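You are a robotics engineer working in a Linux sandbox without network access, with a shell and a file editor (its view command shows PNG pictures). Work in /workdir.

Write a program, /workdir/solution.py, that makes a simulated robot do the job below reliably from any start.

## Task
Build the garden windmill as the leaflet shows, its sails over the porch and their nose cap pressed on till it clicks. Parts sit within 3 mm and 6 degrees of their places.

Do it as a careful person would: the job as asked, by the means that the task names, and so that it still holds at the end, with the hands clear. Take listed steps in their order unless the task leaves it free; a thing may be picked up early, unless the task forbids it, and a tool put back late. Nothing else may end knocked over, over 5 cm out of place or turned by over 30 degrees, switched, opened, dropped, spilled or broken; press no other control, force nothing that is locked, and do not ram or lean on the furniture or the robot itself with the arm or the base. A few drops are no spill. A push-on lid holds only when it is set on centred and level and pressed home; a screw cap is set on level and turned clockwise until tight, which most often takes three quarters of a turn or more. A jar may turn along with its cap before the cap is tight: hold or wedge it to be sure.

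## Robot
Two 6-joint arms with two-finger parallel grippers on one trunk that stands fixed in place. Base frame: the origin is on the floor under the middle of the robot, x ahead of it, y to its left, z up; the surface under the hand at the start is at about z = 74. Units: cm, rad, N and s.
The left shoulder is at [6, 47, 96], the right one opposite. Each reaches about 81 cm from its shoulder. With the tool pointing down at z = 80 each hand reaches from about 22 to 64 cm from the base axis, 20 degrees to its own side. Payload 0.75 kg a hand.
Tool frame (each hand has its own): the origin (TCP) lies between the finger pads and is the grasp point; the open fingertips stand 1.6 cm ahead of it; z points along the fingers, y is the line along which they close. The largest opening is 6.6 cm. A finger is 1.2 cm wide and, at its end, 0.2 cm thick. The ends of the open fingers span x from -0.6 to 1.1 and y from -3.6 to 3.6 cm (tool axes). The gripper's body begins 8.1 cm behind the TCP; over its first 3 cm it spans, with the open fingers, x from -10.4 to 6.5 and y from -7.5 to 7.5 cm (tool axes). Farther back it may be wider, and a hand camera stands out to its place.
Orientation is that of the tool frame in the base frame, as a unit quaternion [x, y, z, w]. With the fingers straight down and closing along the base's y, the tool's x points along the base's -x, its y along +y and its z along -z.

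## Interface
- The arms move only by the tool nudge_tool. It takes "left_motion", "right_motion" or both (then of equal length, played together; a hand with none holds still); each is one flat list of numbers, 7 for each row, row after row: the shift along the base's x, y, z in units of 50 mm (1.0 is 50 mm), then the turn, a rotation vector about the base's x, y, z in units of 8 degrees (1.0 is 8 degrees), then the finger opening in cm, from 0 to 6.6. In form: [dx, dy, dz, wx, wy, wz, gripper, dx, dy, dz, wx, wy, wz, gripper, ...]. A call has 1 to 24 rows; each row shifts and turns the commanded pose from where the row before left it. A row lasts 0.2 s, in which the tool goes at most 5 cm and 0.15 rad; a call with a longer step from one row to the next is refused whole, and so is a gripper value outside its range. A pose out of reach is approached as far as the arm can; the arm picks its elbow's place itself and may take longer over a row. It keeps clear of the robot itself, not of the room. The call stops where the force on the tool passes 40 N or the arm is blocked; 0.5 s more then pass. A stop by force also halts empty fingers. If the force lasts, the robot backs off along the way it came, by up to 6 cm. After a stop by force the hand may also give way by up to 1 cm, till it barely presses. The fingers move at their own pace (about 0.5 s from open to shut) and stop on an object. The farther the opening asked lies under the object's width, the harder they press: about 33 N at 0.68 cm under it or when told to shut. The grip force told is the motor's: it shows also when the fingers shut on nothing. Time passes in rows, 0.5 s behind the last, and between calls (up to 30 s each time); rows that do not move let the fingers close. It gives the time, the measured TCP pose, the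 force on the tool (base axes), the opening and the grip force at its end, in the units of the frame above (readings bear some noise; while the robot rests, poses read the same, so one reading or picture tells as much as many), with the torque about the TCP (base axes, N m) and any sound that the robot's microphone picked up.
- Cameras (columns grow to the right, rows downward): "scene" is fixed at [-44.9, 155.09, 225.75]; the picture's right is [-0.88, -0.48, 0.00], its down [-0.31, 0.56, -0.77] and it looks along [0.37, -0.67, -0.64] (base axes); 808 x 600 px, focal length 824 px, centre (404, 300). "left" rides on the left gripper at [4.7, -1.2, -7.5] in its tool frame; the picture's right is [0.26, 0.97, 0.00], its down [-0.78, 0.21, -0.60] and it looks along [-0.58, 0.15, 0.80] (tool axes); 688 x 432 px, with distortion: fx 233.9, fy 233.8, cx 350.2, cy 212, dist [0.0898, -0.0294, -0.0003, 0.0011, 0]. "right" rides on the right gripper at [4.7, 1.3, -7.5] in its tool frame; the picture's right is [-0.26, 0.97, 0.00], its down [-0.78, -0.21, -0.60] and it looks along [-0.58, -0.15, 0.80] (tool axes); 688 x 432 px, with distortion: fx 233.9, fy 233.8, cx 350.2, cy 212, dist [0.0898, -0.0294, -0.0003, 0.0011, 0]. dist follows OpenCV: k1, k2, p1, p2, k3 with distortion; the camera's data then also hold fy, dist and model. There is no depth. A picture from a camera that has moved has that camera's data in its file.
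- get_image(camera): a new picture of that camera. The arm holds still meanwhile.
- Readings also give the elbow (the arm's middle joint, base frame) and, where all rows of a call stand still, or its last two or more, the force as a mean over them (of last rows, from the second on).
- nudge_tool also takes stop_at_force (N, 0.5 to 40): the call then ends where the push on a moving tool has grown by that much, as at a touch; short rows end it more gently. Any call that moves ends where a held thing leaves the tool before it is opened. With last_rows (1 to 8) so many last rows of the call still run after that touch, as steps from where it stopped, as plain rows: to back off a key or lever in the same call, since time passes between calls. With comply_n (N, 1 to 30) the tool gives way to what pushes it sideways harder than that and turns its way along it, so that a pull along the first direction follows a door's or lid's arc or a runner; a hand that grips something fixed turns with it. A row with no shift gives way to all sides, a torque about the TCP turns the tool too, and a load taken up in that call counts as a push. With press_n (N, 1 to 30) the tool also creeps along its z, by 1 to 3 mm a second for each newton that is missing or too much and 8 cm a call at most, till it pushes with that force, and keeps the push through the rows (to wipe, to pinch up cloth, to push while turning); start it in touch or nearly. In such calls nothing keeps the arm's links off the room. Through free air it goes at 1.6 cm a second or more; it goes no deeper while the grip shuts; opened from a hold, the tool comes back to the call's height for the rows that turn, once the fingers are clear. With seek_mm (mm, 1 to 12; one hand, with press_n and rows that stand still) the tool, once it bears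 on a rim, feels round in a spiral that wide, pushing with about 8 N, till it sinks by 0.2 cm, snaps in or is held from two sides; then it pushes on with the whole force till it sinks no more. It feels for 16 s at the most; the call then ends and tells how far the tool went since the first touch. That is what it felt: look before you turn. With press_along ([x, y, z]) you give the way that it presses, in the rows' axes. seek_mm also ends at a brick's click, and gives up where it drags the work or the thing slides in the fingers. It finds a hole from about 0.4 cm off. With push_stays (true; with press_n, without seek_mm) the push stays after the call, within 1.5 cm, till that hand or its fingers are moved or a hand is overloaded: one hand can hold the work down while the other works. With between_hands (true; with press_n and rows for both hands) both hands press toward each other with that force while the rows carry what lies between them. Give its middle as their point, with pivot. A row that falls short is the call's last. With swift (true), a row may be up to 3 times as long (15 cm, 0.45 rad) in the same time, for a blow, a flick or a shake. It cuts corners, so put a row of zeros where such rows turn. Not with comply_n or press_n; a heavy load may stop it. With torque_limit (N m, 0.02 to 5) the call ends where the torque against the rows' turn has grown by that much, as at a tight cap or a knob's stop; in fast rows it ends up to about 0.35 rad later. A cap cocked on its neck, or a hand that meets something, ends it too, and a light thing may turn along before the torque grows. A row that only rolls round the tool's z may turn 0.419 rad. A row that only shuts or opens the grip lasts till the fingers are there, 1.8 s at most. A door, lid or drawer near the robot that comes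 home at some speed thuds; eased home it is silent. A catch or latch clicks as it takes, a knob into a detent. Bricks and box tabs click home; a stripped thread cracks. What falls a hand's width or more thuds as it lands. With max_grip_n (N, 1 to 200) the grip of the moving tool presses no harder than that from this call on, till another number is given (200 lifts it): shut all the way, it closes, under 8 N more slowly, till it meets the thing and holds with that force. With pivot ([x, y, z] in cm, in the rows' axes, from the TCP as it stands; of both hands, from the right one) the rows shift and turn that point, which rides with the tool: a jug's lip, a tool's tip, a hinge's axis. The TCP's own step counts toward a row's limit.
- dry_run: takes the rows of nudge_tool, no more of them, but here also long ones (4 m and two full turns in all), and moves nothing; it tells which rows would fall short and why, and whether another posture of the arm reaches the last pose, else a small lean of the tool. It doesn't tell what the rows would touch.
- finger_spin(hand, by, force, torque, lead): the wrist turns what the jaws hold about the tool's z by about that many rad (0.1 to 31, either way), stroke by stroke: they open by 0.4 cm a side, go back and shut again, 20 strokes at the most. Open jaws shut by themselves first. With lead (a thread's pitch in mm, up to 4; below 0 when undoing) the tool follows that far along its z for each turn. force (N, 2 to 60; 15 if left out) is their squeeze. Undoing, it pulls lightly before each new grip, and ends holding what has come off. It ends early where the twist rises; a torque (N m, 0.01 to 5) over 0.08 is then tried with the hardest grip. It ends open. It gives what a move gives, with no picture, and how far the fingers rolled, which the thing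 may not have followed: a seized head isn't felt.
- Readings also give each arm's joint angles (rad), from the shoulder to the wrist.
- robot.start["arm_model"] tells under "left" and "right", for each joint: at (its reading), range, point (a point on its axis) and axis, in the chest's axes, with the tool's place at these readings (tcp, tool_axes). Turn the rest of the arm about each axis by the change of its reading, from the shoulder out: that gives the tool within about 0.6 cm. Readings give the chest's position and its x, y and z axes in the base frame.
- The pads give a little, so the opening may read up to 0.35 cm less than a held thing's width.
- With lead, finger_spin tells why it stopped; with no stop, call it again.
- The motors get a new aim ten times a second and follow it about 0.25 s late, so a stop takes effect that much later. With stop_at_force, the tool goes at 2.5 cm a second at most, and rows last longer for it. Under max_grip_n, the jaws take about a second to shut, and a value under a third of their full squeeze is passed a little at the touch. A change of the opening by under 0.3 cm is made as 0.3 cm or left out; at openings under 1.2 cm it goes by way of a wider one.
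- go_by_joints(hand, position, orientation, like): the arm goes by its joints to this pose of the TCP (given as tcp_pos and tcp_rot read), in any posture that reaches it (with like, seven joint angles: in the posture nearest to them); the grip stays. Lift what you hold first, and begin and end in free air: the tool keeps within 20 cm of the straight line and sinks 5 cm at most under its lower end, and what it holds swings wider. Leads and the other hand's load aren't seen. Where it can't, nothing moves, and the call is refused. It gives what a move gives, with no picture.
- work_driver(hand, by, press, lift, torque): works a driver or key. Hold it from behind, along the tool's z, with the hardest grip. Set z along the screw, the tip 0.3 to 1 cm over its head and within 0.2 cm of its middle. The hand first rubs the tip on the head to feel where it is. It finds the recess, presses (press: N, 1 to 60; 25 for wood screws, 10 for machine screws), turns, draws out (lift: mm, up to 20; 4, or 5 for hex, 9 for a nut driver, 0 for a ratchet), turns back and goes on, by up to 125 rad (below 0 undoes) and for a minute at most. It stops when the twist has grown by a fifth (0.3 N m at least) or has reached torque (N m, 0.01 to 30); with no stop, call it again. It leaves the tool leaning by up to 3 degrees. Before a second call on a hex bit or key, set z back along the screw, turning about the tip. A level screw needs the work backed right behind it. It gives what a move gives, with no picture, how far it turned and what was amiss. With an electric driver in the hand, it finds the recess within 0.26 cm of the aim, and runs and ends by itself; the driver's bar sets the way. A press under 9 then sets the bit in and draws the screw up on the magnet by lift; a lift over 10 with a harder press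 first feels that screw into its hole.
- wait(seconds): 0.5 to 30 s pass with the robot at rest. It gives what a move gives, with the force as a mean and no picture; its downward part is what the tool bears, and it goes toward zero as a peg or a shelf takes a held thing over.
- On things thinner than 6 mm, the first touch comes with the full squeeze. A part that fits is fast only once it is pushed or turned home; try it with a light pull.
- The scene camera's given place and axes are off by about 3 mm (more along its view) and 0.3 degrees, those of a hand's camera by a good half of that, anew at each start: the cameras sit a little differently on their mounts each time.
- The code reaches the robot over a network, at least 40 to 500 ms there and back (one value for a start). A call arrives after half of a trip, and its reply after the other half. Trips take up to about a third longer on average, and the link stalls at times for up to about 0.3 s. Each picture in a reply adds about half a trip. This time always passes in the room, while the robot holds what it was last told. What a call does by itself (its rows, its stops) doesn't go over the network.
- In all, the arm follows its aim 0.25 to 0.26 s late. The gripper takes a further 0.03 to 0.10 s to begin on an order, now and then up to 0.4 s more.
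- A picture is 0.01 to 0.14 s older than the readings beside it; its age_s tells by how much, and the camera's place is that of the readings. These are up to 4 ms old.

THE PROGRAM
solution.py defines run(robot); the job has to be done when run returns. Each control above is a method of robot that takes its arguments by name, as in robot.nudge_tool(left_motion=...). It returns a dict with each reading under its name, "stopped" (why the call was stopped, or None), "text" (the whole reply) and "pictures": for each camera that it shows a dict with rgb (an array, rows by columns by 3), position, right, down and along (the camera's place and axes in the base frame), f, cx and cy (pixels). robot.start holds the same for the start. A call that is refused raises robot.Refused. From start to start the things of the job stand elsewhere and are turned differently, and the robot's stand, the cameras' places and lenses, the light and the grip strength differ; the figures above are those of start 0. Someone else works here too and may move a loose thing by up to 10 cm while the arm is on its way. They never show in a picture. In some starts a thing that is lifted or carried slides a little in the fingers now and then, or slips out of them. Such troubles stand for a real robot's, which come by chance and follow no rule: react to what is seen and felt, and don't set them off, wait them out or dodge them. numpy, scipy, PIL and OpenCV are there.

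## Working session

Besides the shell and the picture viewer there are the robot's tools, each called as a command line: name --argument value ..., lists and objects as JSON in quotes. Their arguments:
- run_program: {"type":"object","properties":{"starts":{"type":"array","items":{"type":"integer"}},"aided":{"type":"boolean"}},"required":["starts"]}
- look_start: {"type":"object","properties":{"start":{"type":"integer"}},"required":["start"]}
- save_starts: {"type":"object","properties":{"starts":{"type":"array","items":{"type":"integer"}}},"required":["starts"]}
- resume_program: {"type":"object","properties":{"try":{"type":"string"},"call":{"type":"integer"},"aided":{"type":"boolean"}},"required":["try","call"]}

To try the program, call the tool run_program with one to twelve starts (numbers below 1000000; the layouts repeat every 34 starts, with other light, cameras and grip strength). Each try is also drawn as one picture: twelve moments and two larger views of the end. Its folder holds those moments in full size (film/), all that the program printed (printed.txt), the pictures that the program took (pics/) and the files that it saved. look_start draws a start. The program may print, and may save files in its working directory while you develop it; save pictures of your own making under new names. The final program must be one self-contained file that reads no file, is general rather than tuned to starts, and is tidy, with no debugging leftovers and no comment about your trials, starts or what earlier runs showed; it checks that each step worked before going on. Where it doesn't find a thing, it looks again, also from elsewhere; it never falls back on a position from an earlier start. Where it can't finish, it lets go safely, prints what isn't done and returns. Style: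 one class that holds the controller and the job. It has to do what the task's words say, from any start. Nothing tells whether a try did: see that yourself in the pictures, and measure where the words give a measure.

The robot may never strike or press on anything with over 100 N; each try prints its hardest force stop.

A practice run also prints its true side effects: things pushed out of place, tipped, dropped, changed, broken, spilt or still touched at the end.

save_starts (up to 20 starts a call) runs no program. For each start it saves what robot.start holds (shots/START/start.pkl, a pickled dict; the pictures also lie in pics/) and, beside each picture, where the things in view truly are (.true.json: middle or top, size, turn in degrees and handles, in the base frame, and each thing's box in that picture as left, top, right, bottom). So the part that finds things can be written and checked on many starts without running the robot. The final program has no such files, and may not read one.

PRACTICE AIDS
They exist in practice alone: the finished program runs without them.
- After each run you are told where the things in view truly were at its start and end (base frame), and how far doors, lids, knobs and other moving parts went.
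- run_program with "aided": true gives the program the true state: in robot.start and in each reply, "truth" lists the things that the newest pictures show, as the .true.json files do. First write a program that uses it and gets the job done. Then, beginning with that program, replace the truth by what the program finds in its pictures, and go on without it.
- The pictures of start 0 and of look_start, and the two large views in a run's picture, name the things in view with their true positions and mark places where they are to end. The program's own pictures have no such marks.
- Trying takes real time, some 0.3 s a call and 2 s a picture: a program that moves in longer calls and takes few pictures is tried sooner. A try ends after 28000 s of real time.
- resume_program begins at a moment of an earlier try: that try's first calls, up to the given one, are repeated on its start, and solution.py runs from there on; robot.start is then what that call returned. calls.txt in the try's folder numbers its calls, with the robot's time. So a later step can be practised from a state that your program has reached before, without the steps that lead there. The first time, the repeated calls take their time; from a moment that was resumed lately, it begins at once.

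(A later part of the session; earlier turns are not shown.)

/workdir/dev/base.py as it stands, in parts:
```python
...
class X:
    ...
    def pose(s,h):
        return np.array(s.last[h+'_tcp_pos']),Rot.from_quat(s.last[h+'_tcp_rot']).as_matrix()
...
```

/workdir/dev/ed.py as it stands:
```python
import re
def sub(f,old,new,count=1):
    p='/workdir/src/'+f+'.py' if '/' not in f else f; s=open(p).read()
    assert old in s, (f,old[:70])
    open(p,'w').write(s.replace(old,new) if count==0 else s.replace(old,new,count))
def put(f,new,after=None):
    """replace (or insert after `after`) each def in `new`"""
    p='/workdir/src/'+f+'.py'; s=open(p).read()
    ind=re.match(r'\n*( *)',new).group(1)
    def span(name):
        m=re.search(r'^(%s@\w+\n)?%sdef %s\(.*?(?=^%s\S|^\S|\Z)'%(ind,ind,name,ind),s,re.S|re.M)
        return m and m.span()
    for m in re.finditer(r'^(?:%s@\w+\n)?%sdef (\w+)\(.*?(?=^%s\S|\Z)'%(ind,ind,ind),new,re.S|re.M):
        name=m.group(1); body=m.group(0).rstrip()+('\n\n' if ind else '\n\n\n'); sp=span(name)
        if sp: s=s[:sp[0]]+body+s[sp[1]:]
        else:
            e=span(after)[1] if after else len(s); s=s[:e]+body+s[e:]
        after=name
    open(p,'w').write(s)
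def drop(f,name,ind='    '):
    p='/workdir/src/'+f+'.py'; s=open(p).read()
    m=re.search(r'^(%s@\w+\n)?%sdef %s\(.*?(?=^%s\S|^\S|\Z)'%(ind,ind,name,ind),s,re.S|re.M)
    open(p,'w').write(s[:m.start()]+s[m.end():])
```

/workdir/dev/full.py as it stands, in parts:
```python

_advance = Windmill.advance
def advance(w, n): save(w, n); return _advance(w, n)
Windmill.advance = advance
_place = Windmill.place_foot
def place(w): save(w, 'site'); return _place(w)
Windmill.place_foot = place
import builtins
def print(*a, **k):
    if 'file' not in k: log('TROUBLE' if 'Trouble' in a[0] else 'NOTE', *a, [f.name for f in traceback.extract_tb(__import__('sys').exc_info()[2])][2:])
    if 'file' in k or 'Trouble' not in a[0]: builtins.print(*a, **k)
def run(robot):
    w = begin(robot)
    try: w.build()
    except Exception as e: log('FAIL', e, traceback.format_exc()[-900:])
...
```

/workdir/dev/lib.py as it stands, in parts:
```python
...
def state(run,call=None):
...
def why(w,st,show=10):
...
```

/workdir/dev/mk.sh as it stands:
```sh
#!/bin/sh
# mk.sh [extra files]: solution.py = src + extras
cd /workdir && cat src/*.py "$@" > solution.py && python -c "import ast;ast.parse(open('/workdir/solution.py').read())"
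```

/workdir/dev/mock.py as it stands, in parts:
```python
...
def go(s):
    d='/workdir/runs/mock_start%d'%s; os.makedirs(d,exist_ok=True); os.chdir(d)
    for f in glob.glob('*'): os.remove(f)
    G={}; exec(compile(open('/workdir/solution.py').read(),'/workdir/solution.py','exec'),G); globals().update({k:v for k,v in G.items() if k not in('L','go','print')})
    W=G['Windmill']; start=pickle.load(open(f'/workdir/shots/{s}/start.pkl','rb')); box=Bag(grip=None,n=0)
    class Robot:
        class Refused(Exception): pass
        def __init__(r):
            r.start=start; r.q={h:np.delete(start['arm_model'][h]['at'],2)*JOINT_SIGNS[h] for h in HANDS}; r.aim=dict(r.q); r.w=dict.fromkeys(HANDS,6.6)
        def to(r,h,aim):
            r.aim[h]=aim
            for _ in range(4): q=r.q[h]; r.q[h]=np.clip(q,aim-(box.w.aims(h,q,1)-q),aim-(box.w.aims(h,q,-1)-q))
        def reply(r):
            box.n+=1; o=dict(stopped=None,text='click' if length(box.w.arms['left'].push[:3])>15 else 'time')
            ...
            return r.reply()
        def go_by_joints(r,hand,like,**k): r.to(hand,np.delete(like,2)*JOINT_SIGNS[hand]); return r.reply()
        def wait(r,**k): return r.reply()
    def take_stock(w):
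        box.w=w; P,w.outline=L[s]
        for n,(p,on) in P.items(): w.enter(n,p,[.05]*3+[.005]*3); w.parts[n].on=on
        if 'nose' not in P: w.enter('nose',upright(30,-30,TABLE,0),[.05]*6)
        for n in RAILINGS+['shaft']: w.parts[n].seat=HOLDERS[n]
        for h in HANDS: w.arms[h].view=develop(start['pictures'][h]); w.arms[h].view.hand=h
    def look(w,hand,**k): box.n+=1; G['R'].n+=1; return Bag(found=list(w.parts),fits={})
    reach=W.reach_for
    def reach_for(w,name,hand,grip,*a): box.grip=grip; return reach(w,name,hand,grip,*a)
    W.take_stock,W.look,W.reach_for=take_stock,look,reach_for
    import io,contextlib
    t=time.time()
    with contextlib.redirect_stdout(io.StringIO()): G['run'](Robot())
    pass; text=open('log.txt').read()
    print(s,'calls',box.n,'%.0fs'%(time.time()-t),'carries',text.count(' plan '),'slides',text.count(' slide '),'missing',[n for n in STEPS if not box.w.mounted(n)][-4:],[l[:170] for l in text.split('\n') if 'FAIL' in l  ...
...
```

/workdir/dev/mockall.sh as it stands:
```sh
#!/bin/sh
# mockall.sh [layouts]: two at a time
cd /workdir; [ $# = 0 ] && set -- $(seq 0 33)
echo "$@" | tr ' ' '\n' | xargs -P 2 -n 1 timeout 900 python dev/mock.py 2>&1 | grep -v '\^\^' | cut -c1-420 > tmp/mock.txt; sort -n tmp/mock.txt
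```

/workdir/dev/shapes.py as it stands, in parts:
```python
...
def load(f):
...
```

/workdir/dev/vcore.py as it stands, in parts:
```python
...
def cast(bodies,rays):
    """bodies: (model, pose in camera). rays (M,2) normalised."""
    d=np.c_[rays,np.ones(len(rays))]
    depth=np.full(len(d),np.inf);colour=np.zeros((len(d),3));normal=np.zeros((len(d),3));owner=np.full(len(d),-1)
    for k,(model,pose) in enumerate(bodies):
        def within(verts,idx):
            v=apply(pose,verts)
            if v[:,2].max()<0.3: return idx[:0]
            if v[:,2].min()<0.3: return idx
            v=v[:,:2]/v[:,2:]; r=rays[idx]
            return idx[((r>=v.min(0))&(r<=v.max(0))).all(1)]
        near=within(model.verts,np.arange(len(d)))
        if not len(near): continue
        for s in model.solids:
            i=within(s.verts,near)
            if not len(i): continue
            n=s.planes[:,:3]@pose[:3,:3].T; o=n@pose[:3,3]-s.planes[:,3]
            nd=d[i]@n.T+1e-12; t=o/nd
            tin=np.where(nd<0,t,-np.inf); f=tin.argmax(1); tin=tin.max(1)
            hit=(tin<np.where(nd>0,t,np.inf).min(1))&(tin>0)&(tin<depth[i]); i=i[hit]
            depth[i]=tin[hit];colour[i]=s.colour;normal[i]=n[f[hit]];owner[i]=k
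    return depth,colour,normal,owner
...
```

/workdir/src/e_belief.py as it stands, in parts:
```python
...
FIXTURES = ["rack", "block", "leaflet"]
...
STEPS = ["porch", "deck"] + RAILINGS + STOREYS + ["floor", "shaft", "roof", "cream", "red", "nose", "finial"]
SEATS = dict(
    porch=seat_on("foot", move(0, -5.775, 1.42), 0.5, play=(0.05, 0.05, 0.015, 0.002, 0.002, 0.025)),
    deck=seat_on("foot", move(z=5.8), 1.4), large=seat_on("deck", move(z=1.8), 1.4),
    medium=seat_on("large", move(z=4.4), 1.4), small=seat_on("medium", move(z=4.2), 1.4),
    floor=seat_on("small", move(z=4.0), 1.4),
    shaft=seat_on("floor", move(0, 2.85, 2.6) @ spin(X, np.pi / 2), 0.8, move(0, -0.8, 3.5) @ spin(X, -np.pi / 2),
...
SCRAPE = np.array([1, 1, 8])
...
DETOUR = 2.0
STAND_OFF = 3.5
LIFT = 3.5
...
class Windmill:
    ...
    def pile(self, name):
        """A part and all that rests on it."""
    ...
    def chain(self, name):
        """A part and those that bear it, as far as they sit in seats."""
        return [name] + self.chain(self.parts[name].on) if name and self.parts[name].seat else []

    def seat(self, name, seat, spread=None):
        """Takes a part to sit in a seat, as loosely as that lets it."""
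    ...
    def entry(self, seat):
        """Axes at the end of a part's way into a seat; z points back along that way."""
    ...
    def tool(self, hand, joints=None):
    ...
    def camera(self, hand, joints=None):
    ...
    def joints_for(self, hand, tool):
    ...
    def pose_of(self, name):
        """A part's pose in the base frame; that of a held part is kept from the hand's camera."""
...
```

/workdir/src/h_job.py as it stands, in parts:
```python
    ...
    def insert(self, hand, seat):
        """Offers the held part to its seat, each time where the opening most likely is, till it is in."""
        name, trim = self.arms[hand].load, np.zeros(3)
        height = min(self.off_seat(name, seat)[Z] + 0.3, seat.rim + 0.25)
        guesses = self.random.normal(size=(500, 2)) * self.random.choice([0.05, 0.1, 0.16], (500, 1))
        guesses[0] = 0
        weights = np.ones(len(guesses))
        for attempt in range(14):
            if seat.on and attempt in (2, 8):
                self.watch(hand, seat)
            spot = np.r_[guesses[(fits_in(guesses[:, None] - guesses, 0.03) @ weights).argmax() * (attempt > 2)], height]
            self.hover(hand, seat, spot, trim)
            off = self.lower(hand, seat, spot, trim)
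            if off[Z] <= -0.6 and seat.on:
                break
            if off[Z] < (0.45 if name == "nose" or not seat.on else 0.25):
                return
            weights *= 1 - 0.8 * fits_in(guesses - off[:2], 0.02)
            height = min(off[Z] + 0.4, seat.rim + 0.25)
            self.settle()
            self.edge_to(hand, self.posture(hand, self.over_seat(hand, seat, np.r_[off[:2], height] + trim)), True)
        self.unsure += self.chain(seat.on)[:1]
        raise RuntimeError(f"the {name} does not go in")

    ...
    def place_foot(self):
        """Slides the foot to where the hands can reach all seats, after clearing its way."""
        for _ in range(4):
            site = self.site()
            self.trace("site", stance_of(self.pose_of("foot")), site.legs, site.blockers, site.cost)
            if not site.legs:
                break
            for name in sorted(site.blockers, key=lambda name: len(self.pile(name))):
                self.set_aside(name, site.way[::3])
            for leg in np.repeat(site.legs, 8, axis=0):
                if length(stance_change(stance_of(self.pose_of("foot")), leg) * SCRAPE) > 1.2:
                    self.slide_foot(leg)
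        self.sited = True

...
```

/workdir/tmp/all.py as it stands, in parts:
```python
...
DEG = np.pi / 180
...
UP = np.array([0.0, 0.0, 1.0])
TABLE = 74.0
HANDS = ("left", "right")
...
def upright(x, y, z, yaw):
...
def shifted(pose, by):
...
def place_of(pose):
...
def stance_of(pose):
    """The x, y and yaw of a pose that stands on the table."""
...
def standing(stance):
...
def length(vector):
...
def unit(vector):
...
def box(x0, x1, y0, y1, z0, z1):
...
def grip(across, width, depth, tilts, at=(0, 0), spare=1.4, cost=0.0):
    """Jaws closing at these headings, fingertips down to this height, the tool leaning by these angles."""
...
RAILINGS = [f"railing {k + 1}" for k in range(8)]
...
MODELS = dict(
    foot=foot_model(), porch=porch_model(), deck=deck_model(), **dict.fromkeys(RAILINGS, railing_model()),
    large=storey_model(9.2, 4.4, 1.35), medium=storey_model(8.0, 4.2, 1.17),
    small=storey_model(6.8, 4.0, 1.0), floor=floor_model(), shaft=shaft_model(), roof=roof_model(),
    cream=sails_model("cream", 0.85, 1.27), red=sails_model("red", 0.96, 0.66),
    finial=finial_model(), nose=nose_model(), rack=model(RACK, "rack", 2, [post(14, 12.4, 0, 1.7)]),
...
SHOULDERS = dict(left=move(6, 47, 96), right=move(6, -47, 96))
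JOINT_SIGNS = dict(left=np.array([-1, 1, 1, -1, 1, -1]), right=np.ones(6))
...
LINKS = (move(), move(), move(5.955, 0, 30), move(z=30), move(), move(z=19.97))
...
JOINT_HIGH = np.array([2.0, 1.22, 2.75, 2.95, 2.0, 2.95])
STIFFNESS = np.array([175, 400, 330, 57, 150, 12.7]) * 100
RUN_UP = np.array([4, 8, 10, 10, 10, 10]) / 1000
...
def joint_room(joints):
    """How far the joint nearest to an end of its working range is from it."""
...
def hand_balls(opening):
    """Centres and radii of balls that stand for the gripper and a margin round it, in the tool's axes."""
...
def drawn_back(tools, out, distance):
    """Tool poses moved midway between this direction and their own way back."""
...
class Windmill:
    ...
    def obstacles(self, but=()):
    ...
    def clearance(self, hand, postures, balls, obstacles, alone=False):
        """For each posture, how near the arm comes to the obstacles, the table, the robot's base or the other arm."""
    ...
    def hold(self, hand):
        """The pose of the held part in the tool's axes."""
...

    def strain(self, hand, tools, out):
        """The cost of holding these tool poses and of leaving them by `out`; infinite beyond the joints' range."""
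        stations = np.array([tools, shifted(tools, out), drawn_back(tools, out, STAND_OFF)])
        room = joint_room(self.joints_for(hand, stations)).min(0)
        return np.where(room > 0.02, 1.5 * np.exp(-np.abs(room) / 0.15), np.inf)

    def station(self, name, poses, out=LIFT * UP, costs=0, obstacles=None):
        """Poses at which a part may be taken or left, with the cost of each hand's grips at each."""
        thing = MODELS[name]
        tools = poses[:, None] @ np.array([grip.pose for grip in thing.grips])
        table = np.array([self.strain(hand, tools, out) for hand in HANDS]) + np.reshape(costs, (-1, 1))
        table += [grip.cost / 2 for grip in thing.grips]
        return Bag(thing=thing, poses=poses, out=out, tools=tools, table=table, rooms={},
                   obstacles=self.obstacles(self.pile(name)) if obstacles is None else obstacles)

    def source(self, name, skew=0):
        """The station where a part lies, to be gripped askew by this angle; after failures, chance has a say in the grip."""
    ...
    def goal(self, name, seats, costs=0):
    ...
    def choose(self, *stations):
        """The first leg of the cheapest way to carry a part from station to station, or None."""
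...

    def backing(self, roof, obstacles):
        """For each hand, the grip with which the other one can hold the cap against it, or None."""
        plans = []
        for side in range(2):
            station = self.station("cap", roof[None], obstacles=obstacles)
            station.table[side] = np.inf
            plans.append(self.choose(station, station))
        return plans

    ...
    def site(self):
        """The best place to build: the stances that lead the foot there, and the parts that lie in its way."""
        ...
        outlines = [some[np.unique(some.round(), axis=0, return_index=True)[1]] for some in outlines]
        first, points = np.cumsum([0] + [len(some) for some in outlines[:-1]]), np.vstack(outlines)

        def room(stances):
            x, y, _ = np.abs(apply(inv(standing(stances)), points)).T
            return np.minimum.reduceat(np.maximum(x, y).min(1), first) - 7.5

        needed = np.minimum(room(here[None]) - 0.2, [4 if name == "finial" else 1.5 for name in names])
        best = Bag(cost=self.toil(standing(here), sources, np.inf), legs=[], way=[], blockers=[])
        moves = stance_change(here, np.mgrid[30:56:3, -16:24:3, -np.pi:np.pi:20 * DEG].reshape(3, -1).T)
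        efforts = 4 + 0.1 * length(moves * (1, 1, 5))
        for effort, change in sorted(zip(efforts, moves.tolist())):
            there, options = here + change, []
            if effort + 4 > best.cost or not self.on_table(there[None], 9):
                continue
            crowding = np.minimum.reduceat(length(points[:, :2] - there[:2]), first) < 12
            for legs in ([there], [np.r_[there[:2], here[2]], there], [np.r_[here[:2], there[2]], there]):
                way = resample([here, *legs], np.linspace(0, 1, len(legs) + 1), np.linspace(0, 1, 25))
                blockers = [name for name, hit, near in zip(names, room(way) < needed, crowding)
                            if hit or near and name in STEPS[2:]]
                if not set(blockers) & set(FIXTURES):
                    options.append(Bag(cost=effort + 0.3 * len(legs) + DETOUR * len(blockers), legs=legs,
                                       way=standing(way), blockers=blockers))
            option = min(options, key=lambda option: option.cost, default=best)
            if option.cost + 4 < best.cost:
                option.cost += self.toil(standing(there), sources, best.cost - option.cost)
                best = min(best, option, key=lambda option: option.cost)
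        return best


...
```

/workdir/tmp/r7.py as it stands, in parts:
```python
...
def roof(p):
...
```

```bash
cd /workdir/dev && python - <<'E'
from ed import *
sub('e_belief',"return [name] + self.chain(self.parts[name].on) if name and self.parts[name].seat else []","return [name] + (self.chain(self.parts[name].on) if self.parts[name].seat else [])")
sub('h_job',"        self.unsure += self.chain(seat.on)[:1]\n","        self.unsure.append(seat.on or name)\n")
E
cd ..; dev/mk.sh dev/debug.py dev/full.py; dev/mockall.sh 0 1 2 3
```

```text
0 calls 128 36s carries 4 slides 1 missing ['cream', 'red', 'nose', 'finial'] ["109 TROUBLE Trouble with the porch: the porch does not go in. ['advance', '<genexpr>', 'carry', 'deliver', 'insert']", "128 FAIL 'types.SimpleNamespace' object has no attribute 'pose' Traceback (most recent call last):"] 1
1 calls 111 45s carries 3 slides 2 missing ['cream', 'red', 'nose', 'finial'] ["93 TROUBLE Trouble with the porch: the porch does not go in. ['advance', '<genexpr>', 'carry', 'deliver', 'insert']", "111 FAIL 'types.SimpleNamespace' object has no attribute 'pose' Traceback (most recent call last):"] 1
2 calls 163 32s carries 4 slides 4 missing ['cream', 'red', 'nose', 'finial'] ["144 TROUBLE Trouble with the porch: the porch does not go in. ['advance', '<genexpr>', 'carry', 'deliver', 'insert']", "163 FAIL 'types.SimpleNamespace' object has no attribute 'pose' Traceback (most recent call last):"] 1
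3 calls 135 32s carries 4 slides 2 missing ['cream', 'red', 'nose', 'finial'] ["115 TROUBLE Trouble with the porch: the porch does not go in. ['advance', '<genexpr>', 'carry', 'deliver', 'insert']", "135 FAIL 'types.SimpleNamespace' object has no attribute 'pose' Traceback (most recent call last):"] 1
```

```bash
cd /workdir/dev && python - <<'E'
from ed import *
f='/workdir/dev/mock.py'
sub(f,"        def go_by_joints(r,hand,like,**k): r.to(hand,np.delete(like,2)*JOINT_SIGNS[hand]); return r.reply()",
"""        def go_by_joints(r,hand,like,**k):
            q0=r.q[hand]; r.to(hand,np.delete(like,2)*JOINT_SIGNS[hand]); w=box.w
            if box.seat:
                z0,z1=[(inv(w.entry(box.seat))@w.tool(hand,q)@w.hold(hand)@box.seat.lead)[Z,3] for q in (q0,r.q[hand])]
                if z1<0: r.q[hand]=q0+(r.q[hand]-q0)*max(z0,0)/(max(z0,0)-z1)
            return r.reply()""")
sub(f,"box=Bag(grip=None,n=0)","box=Bag(grip=None,n=0,seat=None)")
sub(f,"return Bag(found=list(w.parts),fits={})","return Bag(found=list(w.parts),fits={},pose=w.camera(hand))")
sub(f,"    W.take_stock,","""    low=W.lower
    def lower(w,hand,seat,*a):
        box.seat=seat
        try: return low(w,hand,seat,*a)
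        finally: box.seat=None
    W.lower=lower
    W.take_stock,""")
E
cd ..; dev/mockall.sh 0 1 2 3
```

```text
0 calls 763 45s carries 24 slides 1 missing [] [] 0
1 calls 630 61s carries 20 slides 2 missing ['nose', 'finial'] ["628 TROUBLE Trouble with the nose: no hand can take the nose to its place. ['advance']", "628 TROUBLE Trouble with the nose: no hand can take the nose to its place. ['advance']"] 8
2 calls 766 41s carries 23 slides 4 missing [] [] 0
3 calls 795 41s carries 25 slides 2 missing [] [] 0
```

```bash
cd /workdir; dev/mockall.sh $(seq 4 33) | cut -c1-260
```

```text
Still running in the background as job /tmp/bash_jobs.1000/974e20f571e9 (pid 8233).
```

```bash
cd /workdir; sort -n tmp/mock.txt | sed 's/TROUBLE Trouble with the//g' | cut -c1-190
```

```text
4 calls 726 38s carries 22 slides 3 missing [] [] 0
5 calls 720 41s carries 21 slides 4 missing [] [] 0
6 calls 818 50s carries 24 slides 6 missing [] [] 0
7 calls 669 30s carries 20 slides 2 missing [] [] 0
8 calls 723 42s carries 23 slides 1 missing [] [] 0
9 calls 766 28s carries 22 slides 6 missing [] [] 0
10 calls 721 25s carries 23 slides 0 missing [] [] 0
11 calls 741 30s carries 22 slides 4 missing [] [] 0
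12 calls 810 75s carries 25 slides 4 missing [] [] 0
13 calls 758 78s carries 23 slides 4 missing [] [] 0
14 calls 762 43s carries 24 slides 1 missing [] [] 0
15 calls 750 36s carries 24 slides 1 missing [] [] 0
16 calls 730 60s carries 21 slides 5 missing [] [] 0
17 calls 745 53s carries 23 slides 2 missing [] [] 0
18 calls 746 37s carries 23 slides 2 missing [] [] 0
19 calls 699 30s carries 21 slides 2 missing [] [] 0
20 calls 751 42s carries 24 slides 0 missing [] [] 0
21 calls 746 41s carries 22 slides 4 missing [] [] 0
22 calls 726 47s carries 22 slides 2 missing [] [] 0
23 calls 633 575s carries 19 slides 5 missing ['nose', 'finial'] ["631  nose: no hand can take the nose to its place. ['advance']", "631  nose: no hand can take the nose to its place. ['adva
24 calls 646 45s carries 20 slides 3 missing ['nose', 'finial'] ["642  nose: no hand can take the nose to its place. ['advance']", "642  nose: no hand can take the nose to its place. ['advan
25 calls 730 26s carries 21 slides 5 missing [] [] 0
26 calls 769 39s carries 23 slides 4 missing [] [] 0
27 calls 747 44s carries 23 slides 3 missing [] [] 0
28 calls 703 24s carries 22 slides 0 missing [] [] 0
29 calls 766 28s carries 22 slides 6 missing [] [] 0
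30 calls 733 46s carries 22 slides 3 missing [] [] 0
31 calls 803 85s carries 24 slides 4 missing [] [] 0
32 calls 746 38s carries 22 slides 5 missing [] [] 0
33 calls 720 27s carries 22 slides 2 missing [] [] 0
```

```bash
cd /workdir/dev && cat > /tmp/o.py <<'E'
import sys; sys.path.insert(0,'/workdir/dev')
from lib import *
for s in (1,23,24):
    w=state('mock_%d'%s); print('##',s,'nose',place_of(w.pose_of('nose')),'foot',stance_of(w.pose_of('foot')))
    print('backing',[p and round(p.cost,2) for p in w.backing(w.pose_of('roof'),w.obstacles())])
    src=w.source('nose'); goal=w.goal('nose',[SEATS['nose']])
    for nm,st in (('src',src),('goal',goal)):
        for side in range(2):
            t=Bag(**{**vars(st),'table':st.table.copy()}); t.table[1-side]=np.inf; n=np.isfinite(t.table).sum(); p=w.choose(t,t); print(nm,HANDS[side],n,p and (round(p.cost,2),round(np.arcsin(p.grip.pose[Z,X])/DEG)))
    why(w,src,3)
E
python /tmp/o.py; grep -h " site" ../runs/mock_start{1,23,24}/log.txt | cut -c1-200
```

```text
## 1 nose [ 43.24 -10.48  74.  ] foot [51.    2.   -0.38]
backing [None, None]
src left 576 (np.float64(3.06), -50)
src right 4560 (np.float64(0.22), 10)
goal left 0 None
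goal right 209 (np.float64(0.06), 0)
right 23 w 2.0 tilt 10 cost 0.11 - 0.3 [ 0.83  0.76  1.46 -0.16  0.8  -2.34]
right 4 w 2.0 tilt 10 cost 0.11 - 0.3 [0.72 0.76 1.45 0.16 0.8  2.32]
right 22 w 2.0 tilt 10 cost 0.12 - 0.3 [ 0.84  0.78  1.41 -0.19  0.86 -2.05]
## 23 nose [20.63 -1.43 74.  ] foot [39.   -1.   -0.14]
backing [None, np.float64(0.31)]
src left 4704 None
src right 5040 None
goal left 0 None
goal right 203 (np.float64(0.07), 10)
right 15 w 2.0 tilt 10 cost 0.07 - -2.6 [ 1.34  0.7   1.57 -0.23  0.84 -1.65]
right 0 w 2.0 tilt 10 cost 0.07 - -1.79 [1.18 0.69 1.61 0.23 0.79 1.81]
right 1 w 2.0 tilt 10 cost 0.07 cream -1.65 [1.18 0.71 1.55 0.23 0.87 1.55]
## 24 nose [ 41.53 -22.25  74.  ] foot [51.   -7.   -0.12]
backing [None, None]
src left 0 None
src right 5328 (np.float64(0.12), 0)
goal left 0 None
goal right 207 (np.float64(0.04), 0)
right 23 w 2.0 tilt 0 cost 0.06 red 0.28 [ 0.61  0.62  1.73 -0.    0.79  0.12]
right 0 w 2.0 tilt 0 cost 0.06 red -0.55 [ 0.61  0.62  1.73 -0.    0.79 -0.14]
right 22 w 2.0 tilt 0 cost 0.06 - 0.3 [ 0.6   0.62  1.73 -0.    0.79  0.38]
0 ===== site cpu 1
0 site [55.49  0.21  0.33] [array([51.  ,  2.  , -0.35])] ['deck'] 24.55
52 site [51.    2.   -0.38] [array([51.  ,  2.  , -0.35])] [] 21.95
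52 site [51.    2.   -0.38] [array([51.  ,  2.  , -0.35])] [] 21.95
52 site [51.    2.   -0.38] [array([51.  ,  2.  , -0.35])] [] 21.95
0 ===== site cpu 1
0 site [41.41 -1.88  2.81] [array([39.  , -1.  ,  2.81]), array([39., -1.,  0.])] [] 14.81
63 site [39.   -1.   -0.14] [] [] 10.38
0 ===== site cpu 0
0 site [ 61.63 -12.16   1.84] [array([51., -7.,  0.])] ['deck', 'floor'] 25.93
86 site [51.   -7.   -0.12] [array([51., -7.,  0.])] [] 19.92
86 site [51.   -7.   -0.12] [array([51., -7.,  0.])] [] 19.92
86 site [51.   -7.   -0.12] [array([51., -7.,  0.])] [] 19.92
```

```bash
cd /workdir/dev && python - <<'E'
from ed import *
put('g_plan','''
    def strain(self, hand, tools, out, spare):
        """The cost of holding these tool poses and of leaving them by `out`.

        It is infinite beyond the joints' range, and where the arm hasn't so much reach to spare.
        """
        stations = np.array([tools, shifted(tools, out), drawn_back(tools, out, STAND_OFF)])
        postures = self.joints_for(hand, stations)
        room, reach = joint_room(postures).min(0), length(place_of(stations @ inv(LINKS[5]) - self.arms[hand].base)).max(0)
        return np.where((room > 0.02) & (reach + spare < REACH), 1.5 * np.exp(-np.abs(room) / 0.15), np.inf)

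    def station(self, name, poses, out=LIFT * UP, costs=0, obstacles=None, spare=0):
        """Poses at which a part may be taken or left, with the cost of each hand's grips at each."""
        thing = MODELS[name]
        tools = poses[:, None] @ np.array([grip.pose for grip in thing.grips])
        table = np.array([self.strain(hand, tools, out, spare) for hand in HANDS]) + np.reshape(costs, (-1, 1))
        table += [grip.cost / 2 for grip in thing.grips]
        return Bag(thing=thing, poses=poses, out=out, tools=tools, table=table, tested=np.zeros(table.shape, bool),
                   obstacles=self.obstacles(self.pile(name)) if obstacles is None else obstacles)

    def has_room(self, station, side, number, grip):
        """Whether the open hand can come to a grip at a station and leave it; if not, that grip is struck."""
        tool, hand, thing = station.tools[number, grip], HANDS[side], station.thing
        if not station.tested[side, number, grip]:
            same = np.abs(station.tools - tool).max((2, 3)) < 0.01
            station.tested[side, same] = True
            tools = drawn_back(tool, station.out, np.array([0, 0.4, 1])[:, None] * STAND_OFF)
            if self.clearance(hand, self.joints_for(hand, tools), hand_balls(thing.grips[grip].opening),
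                              station.obstacles + [(thing.bulk, station.poses[number])], True).min() < 0.1:
                station.table[side, same] = np.inf
        return np.isfinite(station.table[side, number, grip])

    def backing(self, roof, obstacles, spare=0):
        """For each hand, the grip with which the other one can hold the cap against it, or None."""
        plans = []
        for side in range(2):
            station = self.station("cap", roof[None], obstacles=obstacles, spare=spare)
            station.table[side] = np.inf
            plans.append(self.choose(station, station))
        return plans

    def toil(self, foot, sources, limit, spare):
        """How awkward the building is with the foot at this pose; the count ends where it passes the limit."""
        poses, total = dict(foot=foot), 0
        for name in STEPS:
            poses[name] = poses[SEATS[name].on] @ SEATS[name].pose
        for name, source in sources.items():
            seat = SEATS[name]
            obstacles = self.obstacles(poses) + [(MODELS[other].bulk, poses[other]) for other in list(poses)[:STEPS.index(name) + 1]]
            goal = self.station(name, poses[name][None], (poses[name] @ seat.lead)[:3, Z] * (seat.rim + 2), 0, obstacles, spare)
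            for side, plan in enumerate(self.backing(poses["roof"], obstacles, spare) if name == "nose" else ()):
                goal.table[side] += plan.cost if plan else np.inf
            source = Bag(**{**vars(source), "table": source.table.copy(), "tested": source.tested & False, "obstacles": obstacles})
            direct = self.choose(source, goal)
            plan = direct or name not in ("shaft", "finial") and self.choose(goal, goal)
            total += plan.cost + DETOUR * (0 if direct else 1 if self.choose(source, source) else 10) if plan else np.inf
            if total >= limit:
                break
        return total
''')
sub('g_plan',"self.toil(standing(here), sources, np.inf)","self.toil(standing(here), sources, np.inf, 1.0)")
sub('g_plan',"self.toil(standing(there), sources, best.cost - option.cost)","self.toil(standing(there), sources, best.cost - option.cost, 2.5)")
sub('c_arm',"STIFFNESS =","REACH = 60.1\nSTIFFNESS =")
E
python -c "
import numpy as np
u=np.hypot(5.955,30); b=0.47-np.arctan2(5.955,30); print(np.sqrt(u*u+900+60*u*np.cos(b)))"
```

```text
60.01750755835778
```

```bash
cd /workdir/dev && python - <<'E'
from ed import *
sub('g_plan',"""            total += plan.cost + DETOUR * (0 if direct else 1 if self.choose(source, source) else 10) if plan else np.inf
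""","""            total += plan.cost if plan else np.inf
            if not direct:
                walled_in = np.isfinite(sources[name].table).any() and not self.choose(source, source)
                total += DETOUR * (8 if walled_in else 1)
""")
sub('c_arm',"REACH = 60.1","REACH = 60.0")
E
cd ..; dev/mk.sh dev/debug.py dev/full.py; dev/mockall.sh 1 23 24 20 | cut -c1-200;  grep -h " site" runs/mock_start{1,23,24}/log.txt | cut -c1-200
```

```text
1 calls 792 75s carries 24 slides 4 missing [] [] 0
20 calls 751 53s carries 24 slides 0 missing [] [] 0
23 calls 630 270s carries 19 slides 5 missing ['nose', 'finial'] ["628 TROUBLE Trouble with the nose: no hand can take the nose to its place. ['advance']", "628 TROUBLE Trouble with the nose: no hand 
24 calls 4 25s carries 0 slides 0 missing ['cream', 'red', 'nose', 'finial'] ["0 TROUBLE Trouble with the porch: no hand can take the porch to its place. ['advance']", "0 TROUBLE Trouble with the porc
0 ===== site cpu 1
0 site [55.49  0.21  0.33] [array([ 45.  , -16.  ,  -2.09])] ['floor', 'cream', 'nose'] 47.61
120 site [ 45.  -16.   -2.2] [] [] 15.94
0 ===== site cpu 1
0 site [41.41 -1.88  2.81] [array([39.  , -1.  ,  2.81]), array([39., -1.,  0.])] [] 15.13
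63 site [39.   -1.   -0.14] [array([39., -1.,  0.])] [] 13.47
63 site [39.   -1.   -0.14] [array([39., -1.,  0.])] [] 13.47
63 site [39.   -1.   -0.14] [array([39., -1.,  0.])] [] 13.47
0 ===== site cpu 1
0 site [ 61.63 -12.16   1.84] [] [] inf
```

```bash
cd /workdir/dev && cat > map.py <<'E'
from lib import *
s=int(sys.argv[1]); spare=float(sys.argv[2])
w=state('mock_%d'%s,None) if len(sys.argv)>3 else None
import glob
w=state('mock_%d'%s,int(sorted(glob.glob('/workdir/runs/mock_start%d/state*'%s))[0][-8:-4]) or '0') if 0 else None
f=sorted(glob.glob('/workdir/runs/mock_start%d/state*'%s))[0]
import shutil; shutil.copy(f,f[:-8]+'9998.pkl'); w=state('mock_%d'%s,9998); os.remove(f[:-8]+'9998.pkl')
print({n:stance_of(w.pose_of(n)) for n in FIXTURES+['foot']})
src={n:w.source(n) for n in ['shaft','roof','cream','red','nose','finial','railing 1','railing 3','railing 5','railing 7']}
yaws=np.arange(-180,180,30)
print('      ',*['y=%-10d'%y for y in range(-12,21,4)])
for x in range(36,55,3):
    row=[]
    for y in range(-12,21,4):
        t=''
        for a in yaws:
            c='.'
            for n in src:
                if np.isinf(w.toil(upright(x,y,TABLE,a*DEG),{n:src[n]},np.inf,spare)): c=dict(roof='o',red='d').get(n,n[0]); break
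            t+=c
        row.append(t)
    print('x=%d  '%x,*row,flush=True)
E
python map.py 24 2.5 > ../tmp/o0 & python map.py 24 1 > ../tmp/o1; wait; cat ../tmp/o0 ../tmp/o1
```

```text
{'rack': array([33.61, -1.86, -1.46]), 'block': array([ 45.64, -59.62,  -1.7 ]), 'leaflet': array([71.55, -6.03, -1.34]), 'foot': array([ 61.63, -12.16,   1.84])}
       y=-12        y=-8         y=-4         y=0          y=4          y=8          y=12         y=16         y=20        
x=36   s....n...sss ss.......sss ssnnn...ssss sssnn...ssss sssnn...ssss sss.ff..ssss ssssfff.ssss ssssfffsssss ssssfffsssss
x=39   ss...n..ssss ss.nnn..ssss sssnn...ssss sssnn...ssss sssnnf..ssss sssnff..ssss ssssfffsssss ssssfffsssss ssssfffsssss
x=42   ss..nn..ssss ssnnnn..ssss sssnnn..ssss sssnn...ssss sssnnf..ssss sssnnf.sssss ssssfffsssss ssssfsfsssss ssssfffsssss
x=45   ssnnnn.rssss ssnnnn..ssss sssnnn..ssss sssnnnrsssss sssnnf.sssss sssnnffsssss ssssnffsssss ssssfsfsssss ssssfffsssss
x=48   ssnnnnnrssss ssnnnn.sssss sssnnnrsssss sssnnnrsssss sssnnnrsssss ssssnnfsssss ssssnffsssss ssssnffsssss ssssssssssss
x=51   ssnnnnnsssss ssnnnnnsssss sssnnnrsssss sssnnnrsssss sssnnnrsssss ssssnnfsssss ssssnofsssss ssssnossssss sssssossssss
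x=54   ssnnnnnsssss sssnnnnsssss sssnnnnsssss sssnnnosssss sssnnnfsssss ssssonfsssss ssssnossssss ssssnossssss sssssossssss
{'rack': array([33.61, -1.86, -1.46]), 'block': array([ 45.64, -59.62,  -1.7 ]), 'leaflet': array([71.55, -6.03, -1.34]), 'foot': array([ 61.63, -12.16,   1.84])}
       y=-12        y=-8         y=-4         y=0          y=4          y=8          y=12         y=16         y=20        
x=36   s....n...sss ss.......sss ss.nn...ssss sssnn...ssss sssn....ssss sss..f..ssss ssssff..ssss ssssfffsssss ssssfffsssss
x=39   s....n...sss ss...n..ssss ssnnn...ssss sssnn...ssss sssnn...ssss sss.ff..ssss ssssff..ssss ssssfffsssss ssssfffsssss
x=42   ss...n..ssss ssnnnn..ssss ssnnn...ssss sssnn...ssss sssnn...ssss sssnnf..ssss ssssfffsssss ssssfffsssss ssssfffsssss
x=45   ss.nnn..ssss ssnnnn..ssss ssnnnn..ssss sssnnn..ssss sssnnf.sssss sssnnf.sssss ssssfffsssss ssssfsfsssss ssssfffsssss
x=48   ssnnnnnrssss ssnnnn..ssss sssnnn..ssss sssnnnrsssss sssnnn.sssss sssnnf.sssss ssssnffsssss ssssfffsssss ssssffssssss
x=51   ssnnnnnsssss ssnnnn.sssss sssnnnrsssss sssnnnrsssss sssnnnrsssss sssnnnfsssss ssssnnfsssss ssssnffsssss sssssfssssss
x=54   ssnnnnnsssss ssnnnnnsssss sssnnnrsssss sssnnnrsssss sssnnnfsssss ssssnnfsssss ssssnofsssss ssssnossssss sssssossssss
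```

```bash
cd /workdir/dev && python - <<'E'
from ed import *
put('g_plan','''
    def strain(self, hand, tools, out):
        """The cost of holding these tool poses and of leaving them by `out`; infinite beyond the joints' range."""
        stations = np.array([tools, shifted(tools, out), drawn_back(tools, out, STAND_OFF)])
        room = joint_room(self.joints_for(hand, stations)).min(0)
        reach = length(place_of(stations @ inv(LINKS[5]) - self.arms[hand].base)).max(0)
        return np.where(room > 0.02, 1.5 * np.exp(-np.abs(room) / 0.15) + 1.5 * np.exp(reach - REACH), np.inf)
''')
sub('g_plan',", spare=0","",0); sub('g_plan',", spare","",0); sub('g_plan',"np.inf, 1.0)","np.inf)"); sub('g_plan',"option.cost, 2.5)","option.cost)")
sub('g_plan',"np.mgrid[30:56:3, -16:24:3,","np.mgrid[28:54:2.5, -26:24:3,")
sub('/workdir/dev/map.py',",np.inf,spare)",",np.inf)"); sub('/workdir/dev/map.py',"range(-12,21,4)","range(-28,-10,4)",0); sub('/workdir/dev/map.py',"range(36,55,3)","range(27,49,3)")
sub('h_job',"        for _ in range(4):\n            site = self.site()","        for slack in (1.2, 1.2, 0.6, 0.3):\n            site = self.site()")
sub('h_job',"leg) * SCRAPE) > 1.2","leg) * SCRAPE) > slack")
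E
python map.py 24 0 & cd ..; dev/mk.sh dev/debug.py dev/full.py; dev/mockall.sh 1 24 | cut -c1-200;  grep -h " site" runs/mock_start{1,24}/log.txt | cut -c1-200; wait
```

```text
                                                                 ^
                                                                 ^
    G={}; exec(compile(open('/workdir/solution.py').read(),'/workdir/solution.py','exec'),G); globals().update({k:v for k,v in G.items() if k not in('L','go','print')})
    G={}; exec(compile(open('/workdir/solution.py').read(),'/workdir/solution.py','exec'),G); globals().update({k:v for k,v in G.items() if k not in('L','go','print')})
    for s in sys.argv[1:]: go(int(s))
    for s in sys.argv[1:]: go(int(s))
    station = self.station("cap", roof[None], obstacles=obstacles=spare)
    station = self.station("cap", roof[None], obstacles=obstacles=spare)
  File "/workdir/dev/mock.py", line 57, in <module>
  File "/workdir/dev/mock.py", line 57, in <module>
  File "/workdir/dev/mock.py", line 8, in go
  File "/workdir/dev/mock.py", line 8, in go
  File "/workdir/solution.py", line 1549
  File "/workdir/solution.py", line 1549
SyntaxError: invalid syntax
SyntaxError: invalid syntax
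Traceback (most recent call last):
Traceback (most recent call last):Traceback (most recent call last):
  File "<string>", line 1, in <module>
    import ast;ast.parse(open('/workdir/solution.py').read())
               ~~~~~~~~~^^^^^^^^^^^^^^^^^^^^^^^^^^^^^^^^^^^^^
SyntaxError: invalid syntax
Traceback (most recent call last):
  File "/workdir/dev/map.py", line 1, in <module>
    from lib import *
  File "/workdir/dev/lib.py", line 4, in <module>
    exec(compile(''.join(open(f).read() for f in sorted(glob.glob('/workdir/src/*.py'))),'/workdir/tmp/all.py','exec'))
         ~~~~~~~^^^^^^^^^^^^^^^^^^^^^^^^^^^^^^^^^^^^^^^^^^^^^^^^^^^^^^^^^^^^^^^^^^^^^^^^^^^^^^^^^^^^^^^^^^^^^^^^^^^^^^
  File "/workdir/tmp/all.py", line 1549
    """For each hand, the grip with which the other one can hold the cap against it, or None."""
                                                                     ^
SyntaxError: invalid syntax
grep: runs/mock_start1/log.txt: No such file or directory
grep: runs/mock_start24/log.txt: No such file or directory
```

```bash
cd /workdir/dev && sed -i 's/obstacles=obstacles=spare/obstacles=obstacles/' ../src/g_plan.py; python map.py 24 0 & cd ..; dev/mk.sh dev/debug.py dev/full.py; dev/mockall.sh 1 24 | cut -c1-200;  grep -h " site" runs/mock_start{1,24}/log.txt | cut -c1-200; wait
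```

```text
1 calls 630 152s carries 20 slides 2 missing ['nose', 'finial'] ["628 TROUBLE Trouble with the nose: no hand can take the nose to its place. ['advance']", "628 TROUBLE Trouble with the nose: no hand c
24 calls 743 65s carries 22 slides 3 missing [] [] 0
0 ===== site cpu 1
0 site [55.49  0.21  0.33] [array([50.5 ,  1.  , -0.35])] ['deck'] 28.54
52 site [50.49  0.99 -0.38] [array([50.5 ,  1.  , -0.35])] [] 25.88
52 site [50.49  0.99 -0.38] [array([50.5 ,  1.  , -0.35])] [] 25.88
52 site [50.49  0.99 -0.38] [array([50.5 ,  1.  , -0.35])] [] 25.88
0 ===== site cpu 1
0 site [ 61.63 -12.16   1.84] [array([50.5, -5. ,  0. ])] ['deck', 'floor'] 28.22
86 site [50.5  -5.   -0.12] [] [] 18.08Traceback (most recent call last):
  File "/workdir/dev/map.py", line 6, in <module>
    f=sorted(glob.glob('/workdir/runs/mock_start%d/state*'%s))[0]
      ~~~~~~~~~~~~~~~~~~~~~~~~~~~~~~~~~~~~~~~~~~~~~~~~~~~~~~~~^^^
IndexError: list index out of range
```

```bash
cd /workdir/dev && python map.py 24 0 & cd /workdir/dev; cat > /tmp/o.py <<'E'
import sys; sys.path.insert(0,'/workdir/dev')
from lib import *
L=pickle.load(open('/workdir/tmp/layouts.pkl','rb'))
print(*[(s,*map(int,place_of(L[s][0]['rack'][0])[:2].round())) for s in range(34)])
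w=state('mock_1'); st=w.station('cap',w.pose_of('roof')[None],obstacles=w.obstacles()); print(np.isfinite(st.table).sum((1,2))); st.table[1]=np.inf; why(w,st)
for g,t in zip(st.thing.grips,st.tools[0]): print(round(np.arcsin(g.pose[Z,X])/DEG), w.joints_for('left',t), round(length(place_of(t@inv(LINKS[5])-SHOULDERS['left'])),1))
E
python /tmp/o.py; wait
```

```text
(0, 34, 16) (1, 33, 6) (2, 30, 16) (3, 46, 4) (4, 37, 19) (5, 35, 22) (6, 44, 14) (7, 28, 27) (8, 38, 24) (9, 28, 18) (10, 32, 9) (11, 39, 5) (12, 30, 19) (13, 36, 19) (14, 42, 16) (15, 35, 21) (16, 39, 13) (17, 38, 15) (18, 32, 11) (19, 28, 27) (20, 27, 20) (21, 30, 10) (22, 44, 12) (23, 30, 19) (24, 34, -2) (25, 36, 12) (26, 35, 17) (27, 35, 16) (28, 31, 14) (29, 41, 7) (30, 39, 13) (31, 38, 17) (32, 29, 22) (33, 29, 15)
[0 6]
0 [-0.77  1.04  0.2   0.    1.9  -1.97] 66.9
10 [-0.72  1.04  0.2  -0.17  1.84 -1.97] 65.5
-10 [-0.83  1.05  0.2   0.17  1.96 -1.96] 68.3
20 [-0.66  1.05  0.2  -0.34  1.78 -1.95] 64.2
-20 [-0.88  1.07  0.2   0.34  2.02 -1.94] 69.6
30 [-0.61  1.07  0.2  -0.51  1.72 -1.93] 62.9
-30 [-0.92  1.1   0.2   0.51  2.08 -1.91] 70.8
40 [-0.56  1.1   0.2  -0.69  1.66 -1.89] 61.6
-40 [-0.96  1.13  0.2   0.68  2.13 -1.87] 71.9
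50 [-0.52  1.11  0.26 -0.86  1.59 -1.82] 60.6
-50 [-0.99  1.17  0.2   0.86  2.17 -1.82] 72.8
60 [-0.48  1.01  0.55 -1.04  1.48 -1.63] 59.7
-60 [-1.01  1.21  0.2   1.04  2.2  -1.76] 73.5
0 [-0.79  1.04  0.2   0.    1.9   1.16] 67.2
10 [-0.84  1.06  0.2   0.17  1.96  1.17] 68.6
-10 [-0.73  1.04  0.2  -0.17  1.84  1.16] 65.8
20 [-0.89  1.08  0.2   0.34  2.02  1.19] 69.9
-20 [-0.68  1.05  0.2  -0.34  1.78  1.18] 64.5
30 [-0.93  1.1   0.2   0.51  2.08  1.22] 71.0
-30 [-0.62  1.06  0.2  -0.51  1.72  1.2 ] 63.1
40 [-0.96  1.14  0.2   0.68  2.12  1.26] 72.1
-40 [-0.57  1.09  0.2  -0.69  1.66  1.24] 61.9
50 [-0.99  1.18  0.2   0.85  2.17  1.31] 72.9
-50 [-0.53  1.13  0.2  -0.86  1.61  1.29] 60.8
60 [-1.02  1.22  0.2   1.03  2.2   1.37] 73.6
-60 [-0.49  1.02  0.51 -1.04  1.49  1.48] 59.8
{'rack': array([33.61, -1.86, -1.46]), 'block': array([ 45.64, -59.62,  -1.7 ]), 'leaflet': array([71.55, -6.03, -1.34]), 'foot': array([ 61.63, -12.16,   1.84])}
       y=-28        y=-24        y=-20        y=-16        y=-12       
x=27   r...nnnnnns. r...nnr.nn.s r...nnr..n.s r...n.r..n.s r.....r..n.s
x=30   ....nnnnnns. ....nn..nnss ....nn...n.s ....n....n.s s........nss
x=33   ....nnnnncs. ....nn..ncs. ....nn...css ....nn...nss s........nss
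x=36   ....nnnnncs. ....nnn.ncs. ....nn..ncss ....nn...nss s........sss
x=39   ....nnnnncs. ....nnnnncs. ....nn..nsss s...nn...sss s....n...sss
x=42   ...nnnnnnssc ....nnnnnsss ....nnn.nsss s...nn...sss s....n...sss
x=45   ...nnnnnnsss ....nnnnnsss s...nnn.nsss s...nn..ssss ss...n..ssss
x=48   ...nnnnnssss s...nnnnssss s...nnnnssss sr..nnnrssss ssnnnn.rssss
```

```bash
cd /workdir/dev && python - <<'E'
from ed import *
put('g_plan','''
    def strain(self, hand, tools, out, spare):
        """The cost of holding these tool poses and of leaving them by `out`.

        It is infinite beyond the joints' range, and where the arm hasn't so much reach to spare.
        """
        stations = np.array([tools, shifted(tools, out), drawn_back(tools, out, STAND_OFF)])
        room = joint_room(self.joints_for(hand, stations)).min(0)
        left = REACH - length(place_of(stations @ inv(LINKS[5]) - self.arms[hand].base)).max(0)
        return np.where((room > 0.02) & (left > spare), 1.5 * (np.exp(-np.abs(room) / 0.15) + np.exp(-np.abs(left))), np.inf)

    def toil(self, foot, sources, spare, limit=np.inf, moved=()):
        """How awkward the building is with the foot at this pose; the count ends where it passes the limit."""
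        poses, total = dict(foot=foot), 0
        for name in STEPS:
            poses[name] = poses[SEATS[name].on] @ SEATS[name].pose
        for name, source in sources.items():
            seat = SEATS[name]
            obstacles = self.obstacles(poses) + [(MODELS[other].bulk, poses[other]) for other in list(poses)[:STEPS.index(name) + 1]]
            goal = self.station(name, poses[name][None], (poses[name] @ seat.lead)[:3, Z] * (seat.rim + 2), 0, obstacles, spare)
            for side, plan in enumerate(self.backing(poses["roof"], obstacles, spare) if name == "nose" else ()):
                goal.table[side] += plan.cost if plan else np.inf
            source = Bag(**{**vars(source), "table": source.table.copy(), "tested": source.tested & False, "obstacles": obstacles})
            direct = self.choose(goal if name in moved else source, goal)
            plan = direct or name not in ("shaft", "finial") and self.choose(goal, goal)
            total += plan.cost if plan else np.inf
            if plan and not direct:
                walled_in = np.isfinite(sources[name].table).any() and not self.choose(source, source)
                total += DETOUR * (8 if walled_in else 1)
            if total >= limit:
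                break
        return total
''')
sub('g_plan',"costs=0, obstacles=None):","costs=0, obstacles=None, spare=0):")
sub('g_plan',"self.strain(hand, tools, out)","self.strain(hand, tools, out, spare)")
sub('g_plan',"def backing(self, roof, obstacles):","def backing(self, roof, obstacles, spare=0):")
sub('g_plan',"obstacles=obstacles)","obstacles=obstacles, spare=spare)")
sub('g_plan',"self.toil(standing(here), sources, np.inf)","self.toil(standing(here), sources, 1.2)")
sub('g_plan',"self.toil(standing(there), sources, best.cost - option.cost)","self.toil(standing(there), sources, 2.5, best.cost - option.cost, option.blockers)")
sub('g_plan',"np.mgrid[28:54:2.5, -26:24:3,","np.mgrid[30:50:3, -28:18:3,")
E
cd ..; dev/mk.sh dev/debug.py dev/full.py; dev/mockall.sh 1 24 | cut -c1-200;  grep -h " site" runs/mock_start{1,24}/log.txt | cut -c1-200
cat > /tmp/o.py <<'E'
import sys; sys.path.insert(0,'/workdir/dev')
from lib import *
w=state('mock_23'); src=w.source('nose')
for keep in ([],['foot','deck','porch']+RAILINGS,['cream'],['red'],['rack'],['finial']):
    t=Bag(**{**vars(src),'table':src.table.copy(),'tested':src.tested&False,'obstacles':[(MODELS[n].bulk,w.pose_of(n)) for n in keep]}); p=w.choose(t,t); print(keep,p and (p.hand,round(p.cost,2),round(np.arcsin(p.grip.pose[Z,X])/DEG)))
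E
python /tmp/o.py
```

```text
1 calls 814 41s carries 25 slides 4 missing [] [] 0
24 calls 874 50s carries 28 slides 4 missing [] ["70 TROUBLE Trouble with the foot: no hand can take the red away. ['place_foot', 'set_aside']"] 1
0 ===== site cpu 1
0 site [55.49  0.21  0.33] [array([ 42.  , -13.  ,  -2.09])] ['floor', 'cream', 'nose'] 26.32
120 site [ 42.  -13.   -2.2] [] [] 15.69
0 ===== site cpu 1
0 site [ 61.63 -12.16   1.84] [array([ 48.  , -25.  ,   4.19])] ['floor', 'roof', 'cream', 'red', 'nose'] 27.29
70 ===== site cpu 14
70 site [ 61.63 -12.16   1.84] [array([ 48.  , -25.  ,   4.19])] ['red', 'nose'] 21.48
164 site [ 48. -25.  -2.] [] [] 14.15
[] ('right', np.float64(0.28), -10)
['foot', 'deck', 'porch', 'railing 1', 'railing 2', 'railing 3', 'railing 4', 'railing 5', 'railing 6', 'railing 7', 'railing 8'] ('right', np.float64(0.28), -10)
['cream'] ('left', np.float64(0.5), -30)
['red'] ('right', np.float64(0.28), -10)
['rack'] ('right', np.float64(0.28), -10)
['finial'] ('right', np.float64(0.28), -10)
```

```bash
cd /workdir/dev && python - <<'E'
from ed import *
put('g_plan','''
    def toil(self, foot, sources, spare, limit=np.inf, moved=()):
        """How awkward the building is with the foot within `spare` of this pose; the count ends past the limit."""
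        poses, total = dict(foot=foot), 0
        for name in STEPS:
            poses[name] = poses[SEATS[name].on] @ SEATS[name].pose
        fixtures = self.obstacles(poses)
        for name, source in sources.items():
            seat, mill = SEATS[name], [(MODELS[other].bulk, poses[other]) for other in list(poses)[:STEPS.index(name) + 1]]
            goal = self.station(name, poses[name][None], (poses[name] @ seat.lead)[:3, Z] * (seat.rim + 2), 0, fixtures + mill, spare)
            for side, plan in enumerate(self.backing(poses["roof"], fixtures + mill, spare) if name == "nose" else ()):
                goal.table[side] += plan.cost if plan else np.inf
            nearer = spare * unit(place_of(source.poses[0] - foot))
            source = Bag(**{**vars(source), "table": source.table.copy(), "tested": source.tested & False,
                            "obstacles": fixtures + [(bulk, shifted(pose, nearer)) for bulk, pose in mill]})
            direct = self.choose(goal if name in moved else source, goal)
            plan = direct or name not in ("shaft", "finial") and self.choose(goal, goal)
            total += plan.cost if plan else np.inf
            if plan and not direct:
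                walled_in = np.isfinite(sources[name].table).any() and not self.choose(source, source)
                total += DETOUR * (8 if walled_in else 1)
            if total >= limit:
                break
        return total
''')
E
cd ..; dev/mk.sh dev/debug.py dev/full.py; dev/mockall.sh 23 20 | cut -c1-200;  grep -h " site" runs/mock_start{23,20}/log.txt | cut -c1-200
```

```text
20 calls 757 43s carries 24 slides 1 missing [] [] 0
23 calls 747 56s carries 22 slides 5 missing [] [] 0
0 ===== site cpu 1
0 site [41.41 -1.88  2.81] [array([33.  , -1.  ,  2.81]), array([33.  , -1.  ,  0.35])] ['nose'] 17.15
87 site [33.   -1.    0.25] [] [] 8.19
0 ===== site cpu 0
0 site [45.97 -1.04  0.39] [array([30.  ,  2.  ,  0.35])] ['porch', 'floor', 'nose'] 18.41
84 site [30.    2.    0.34] [] [] 8.86
```

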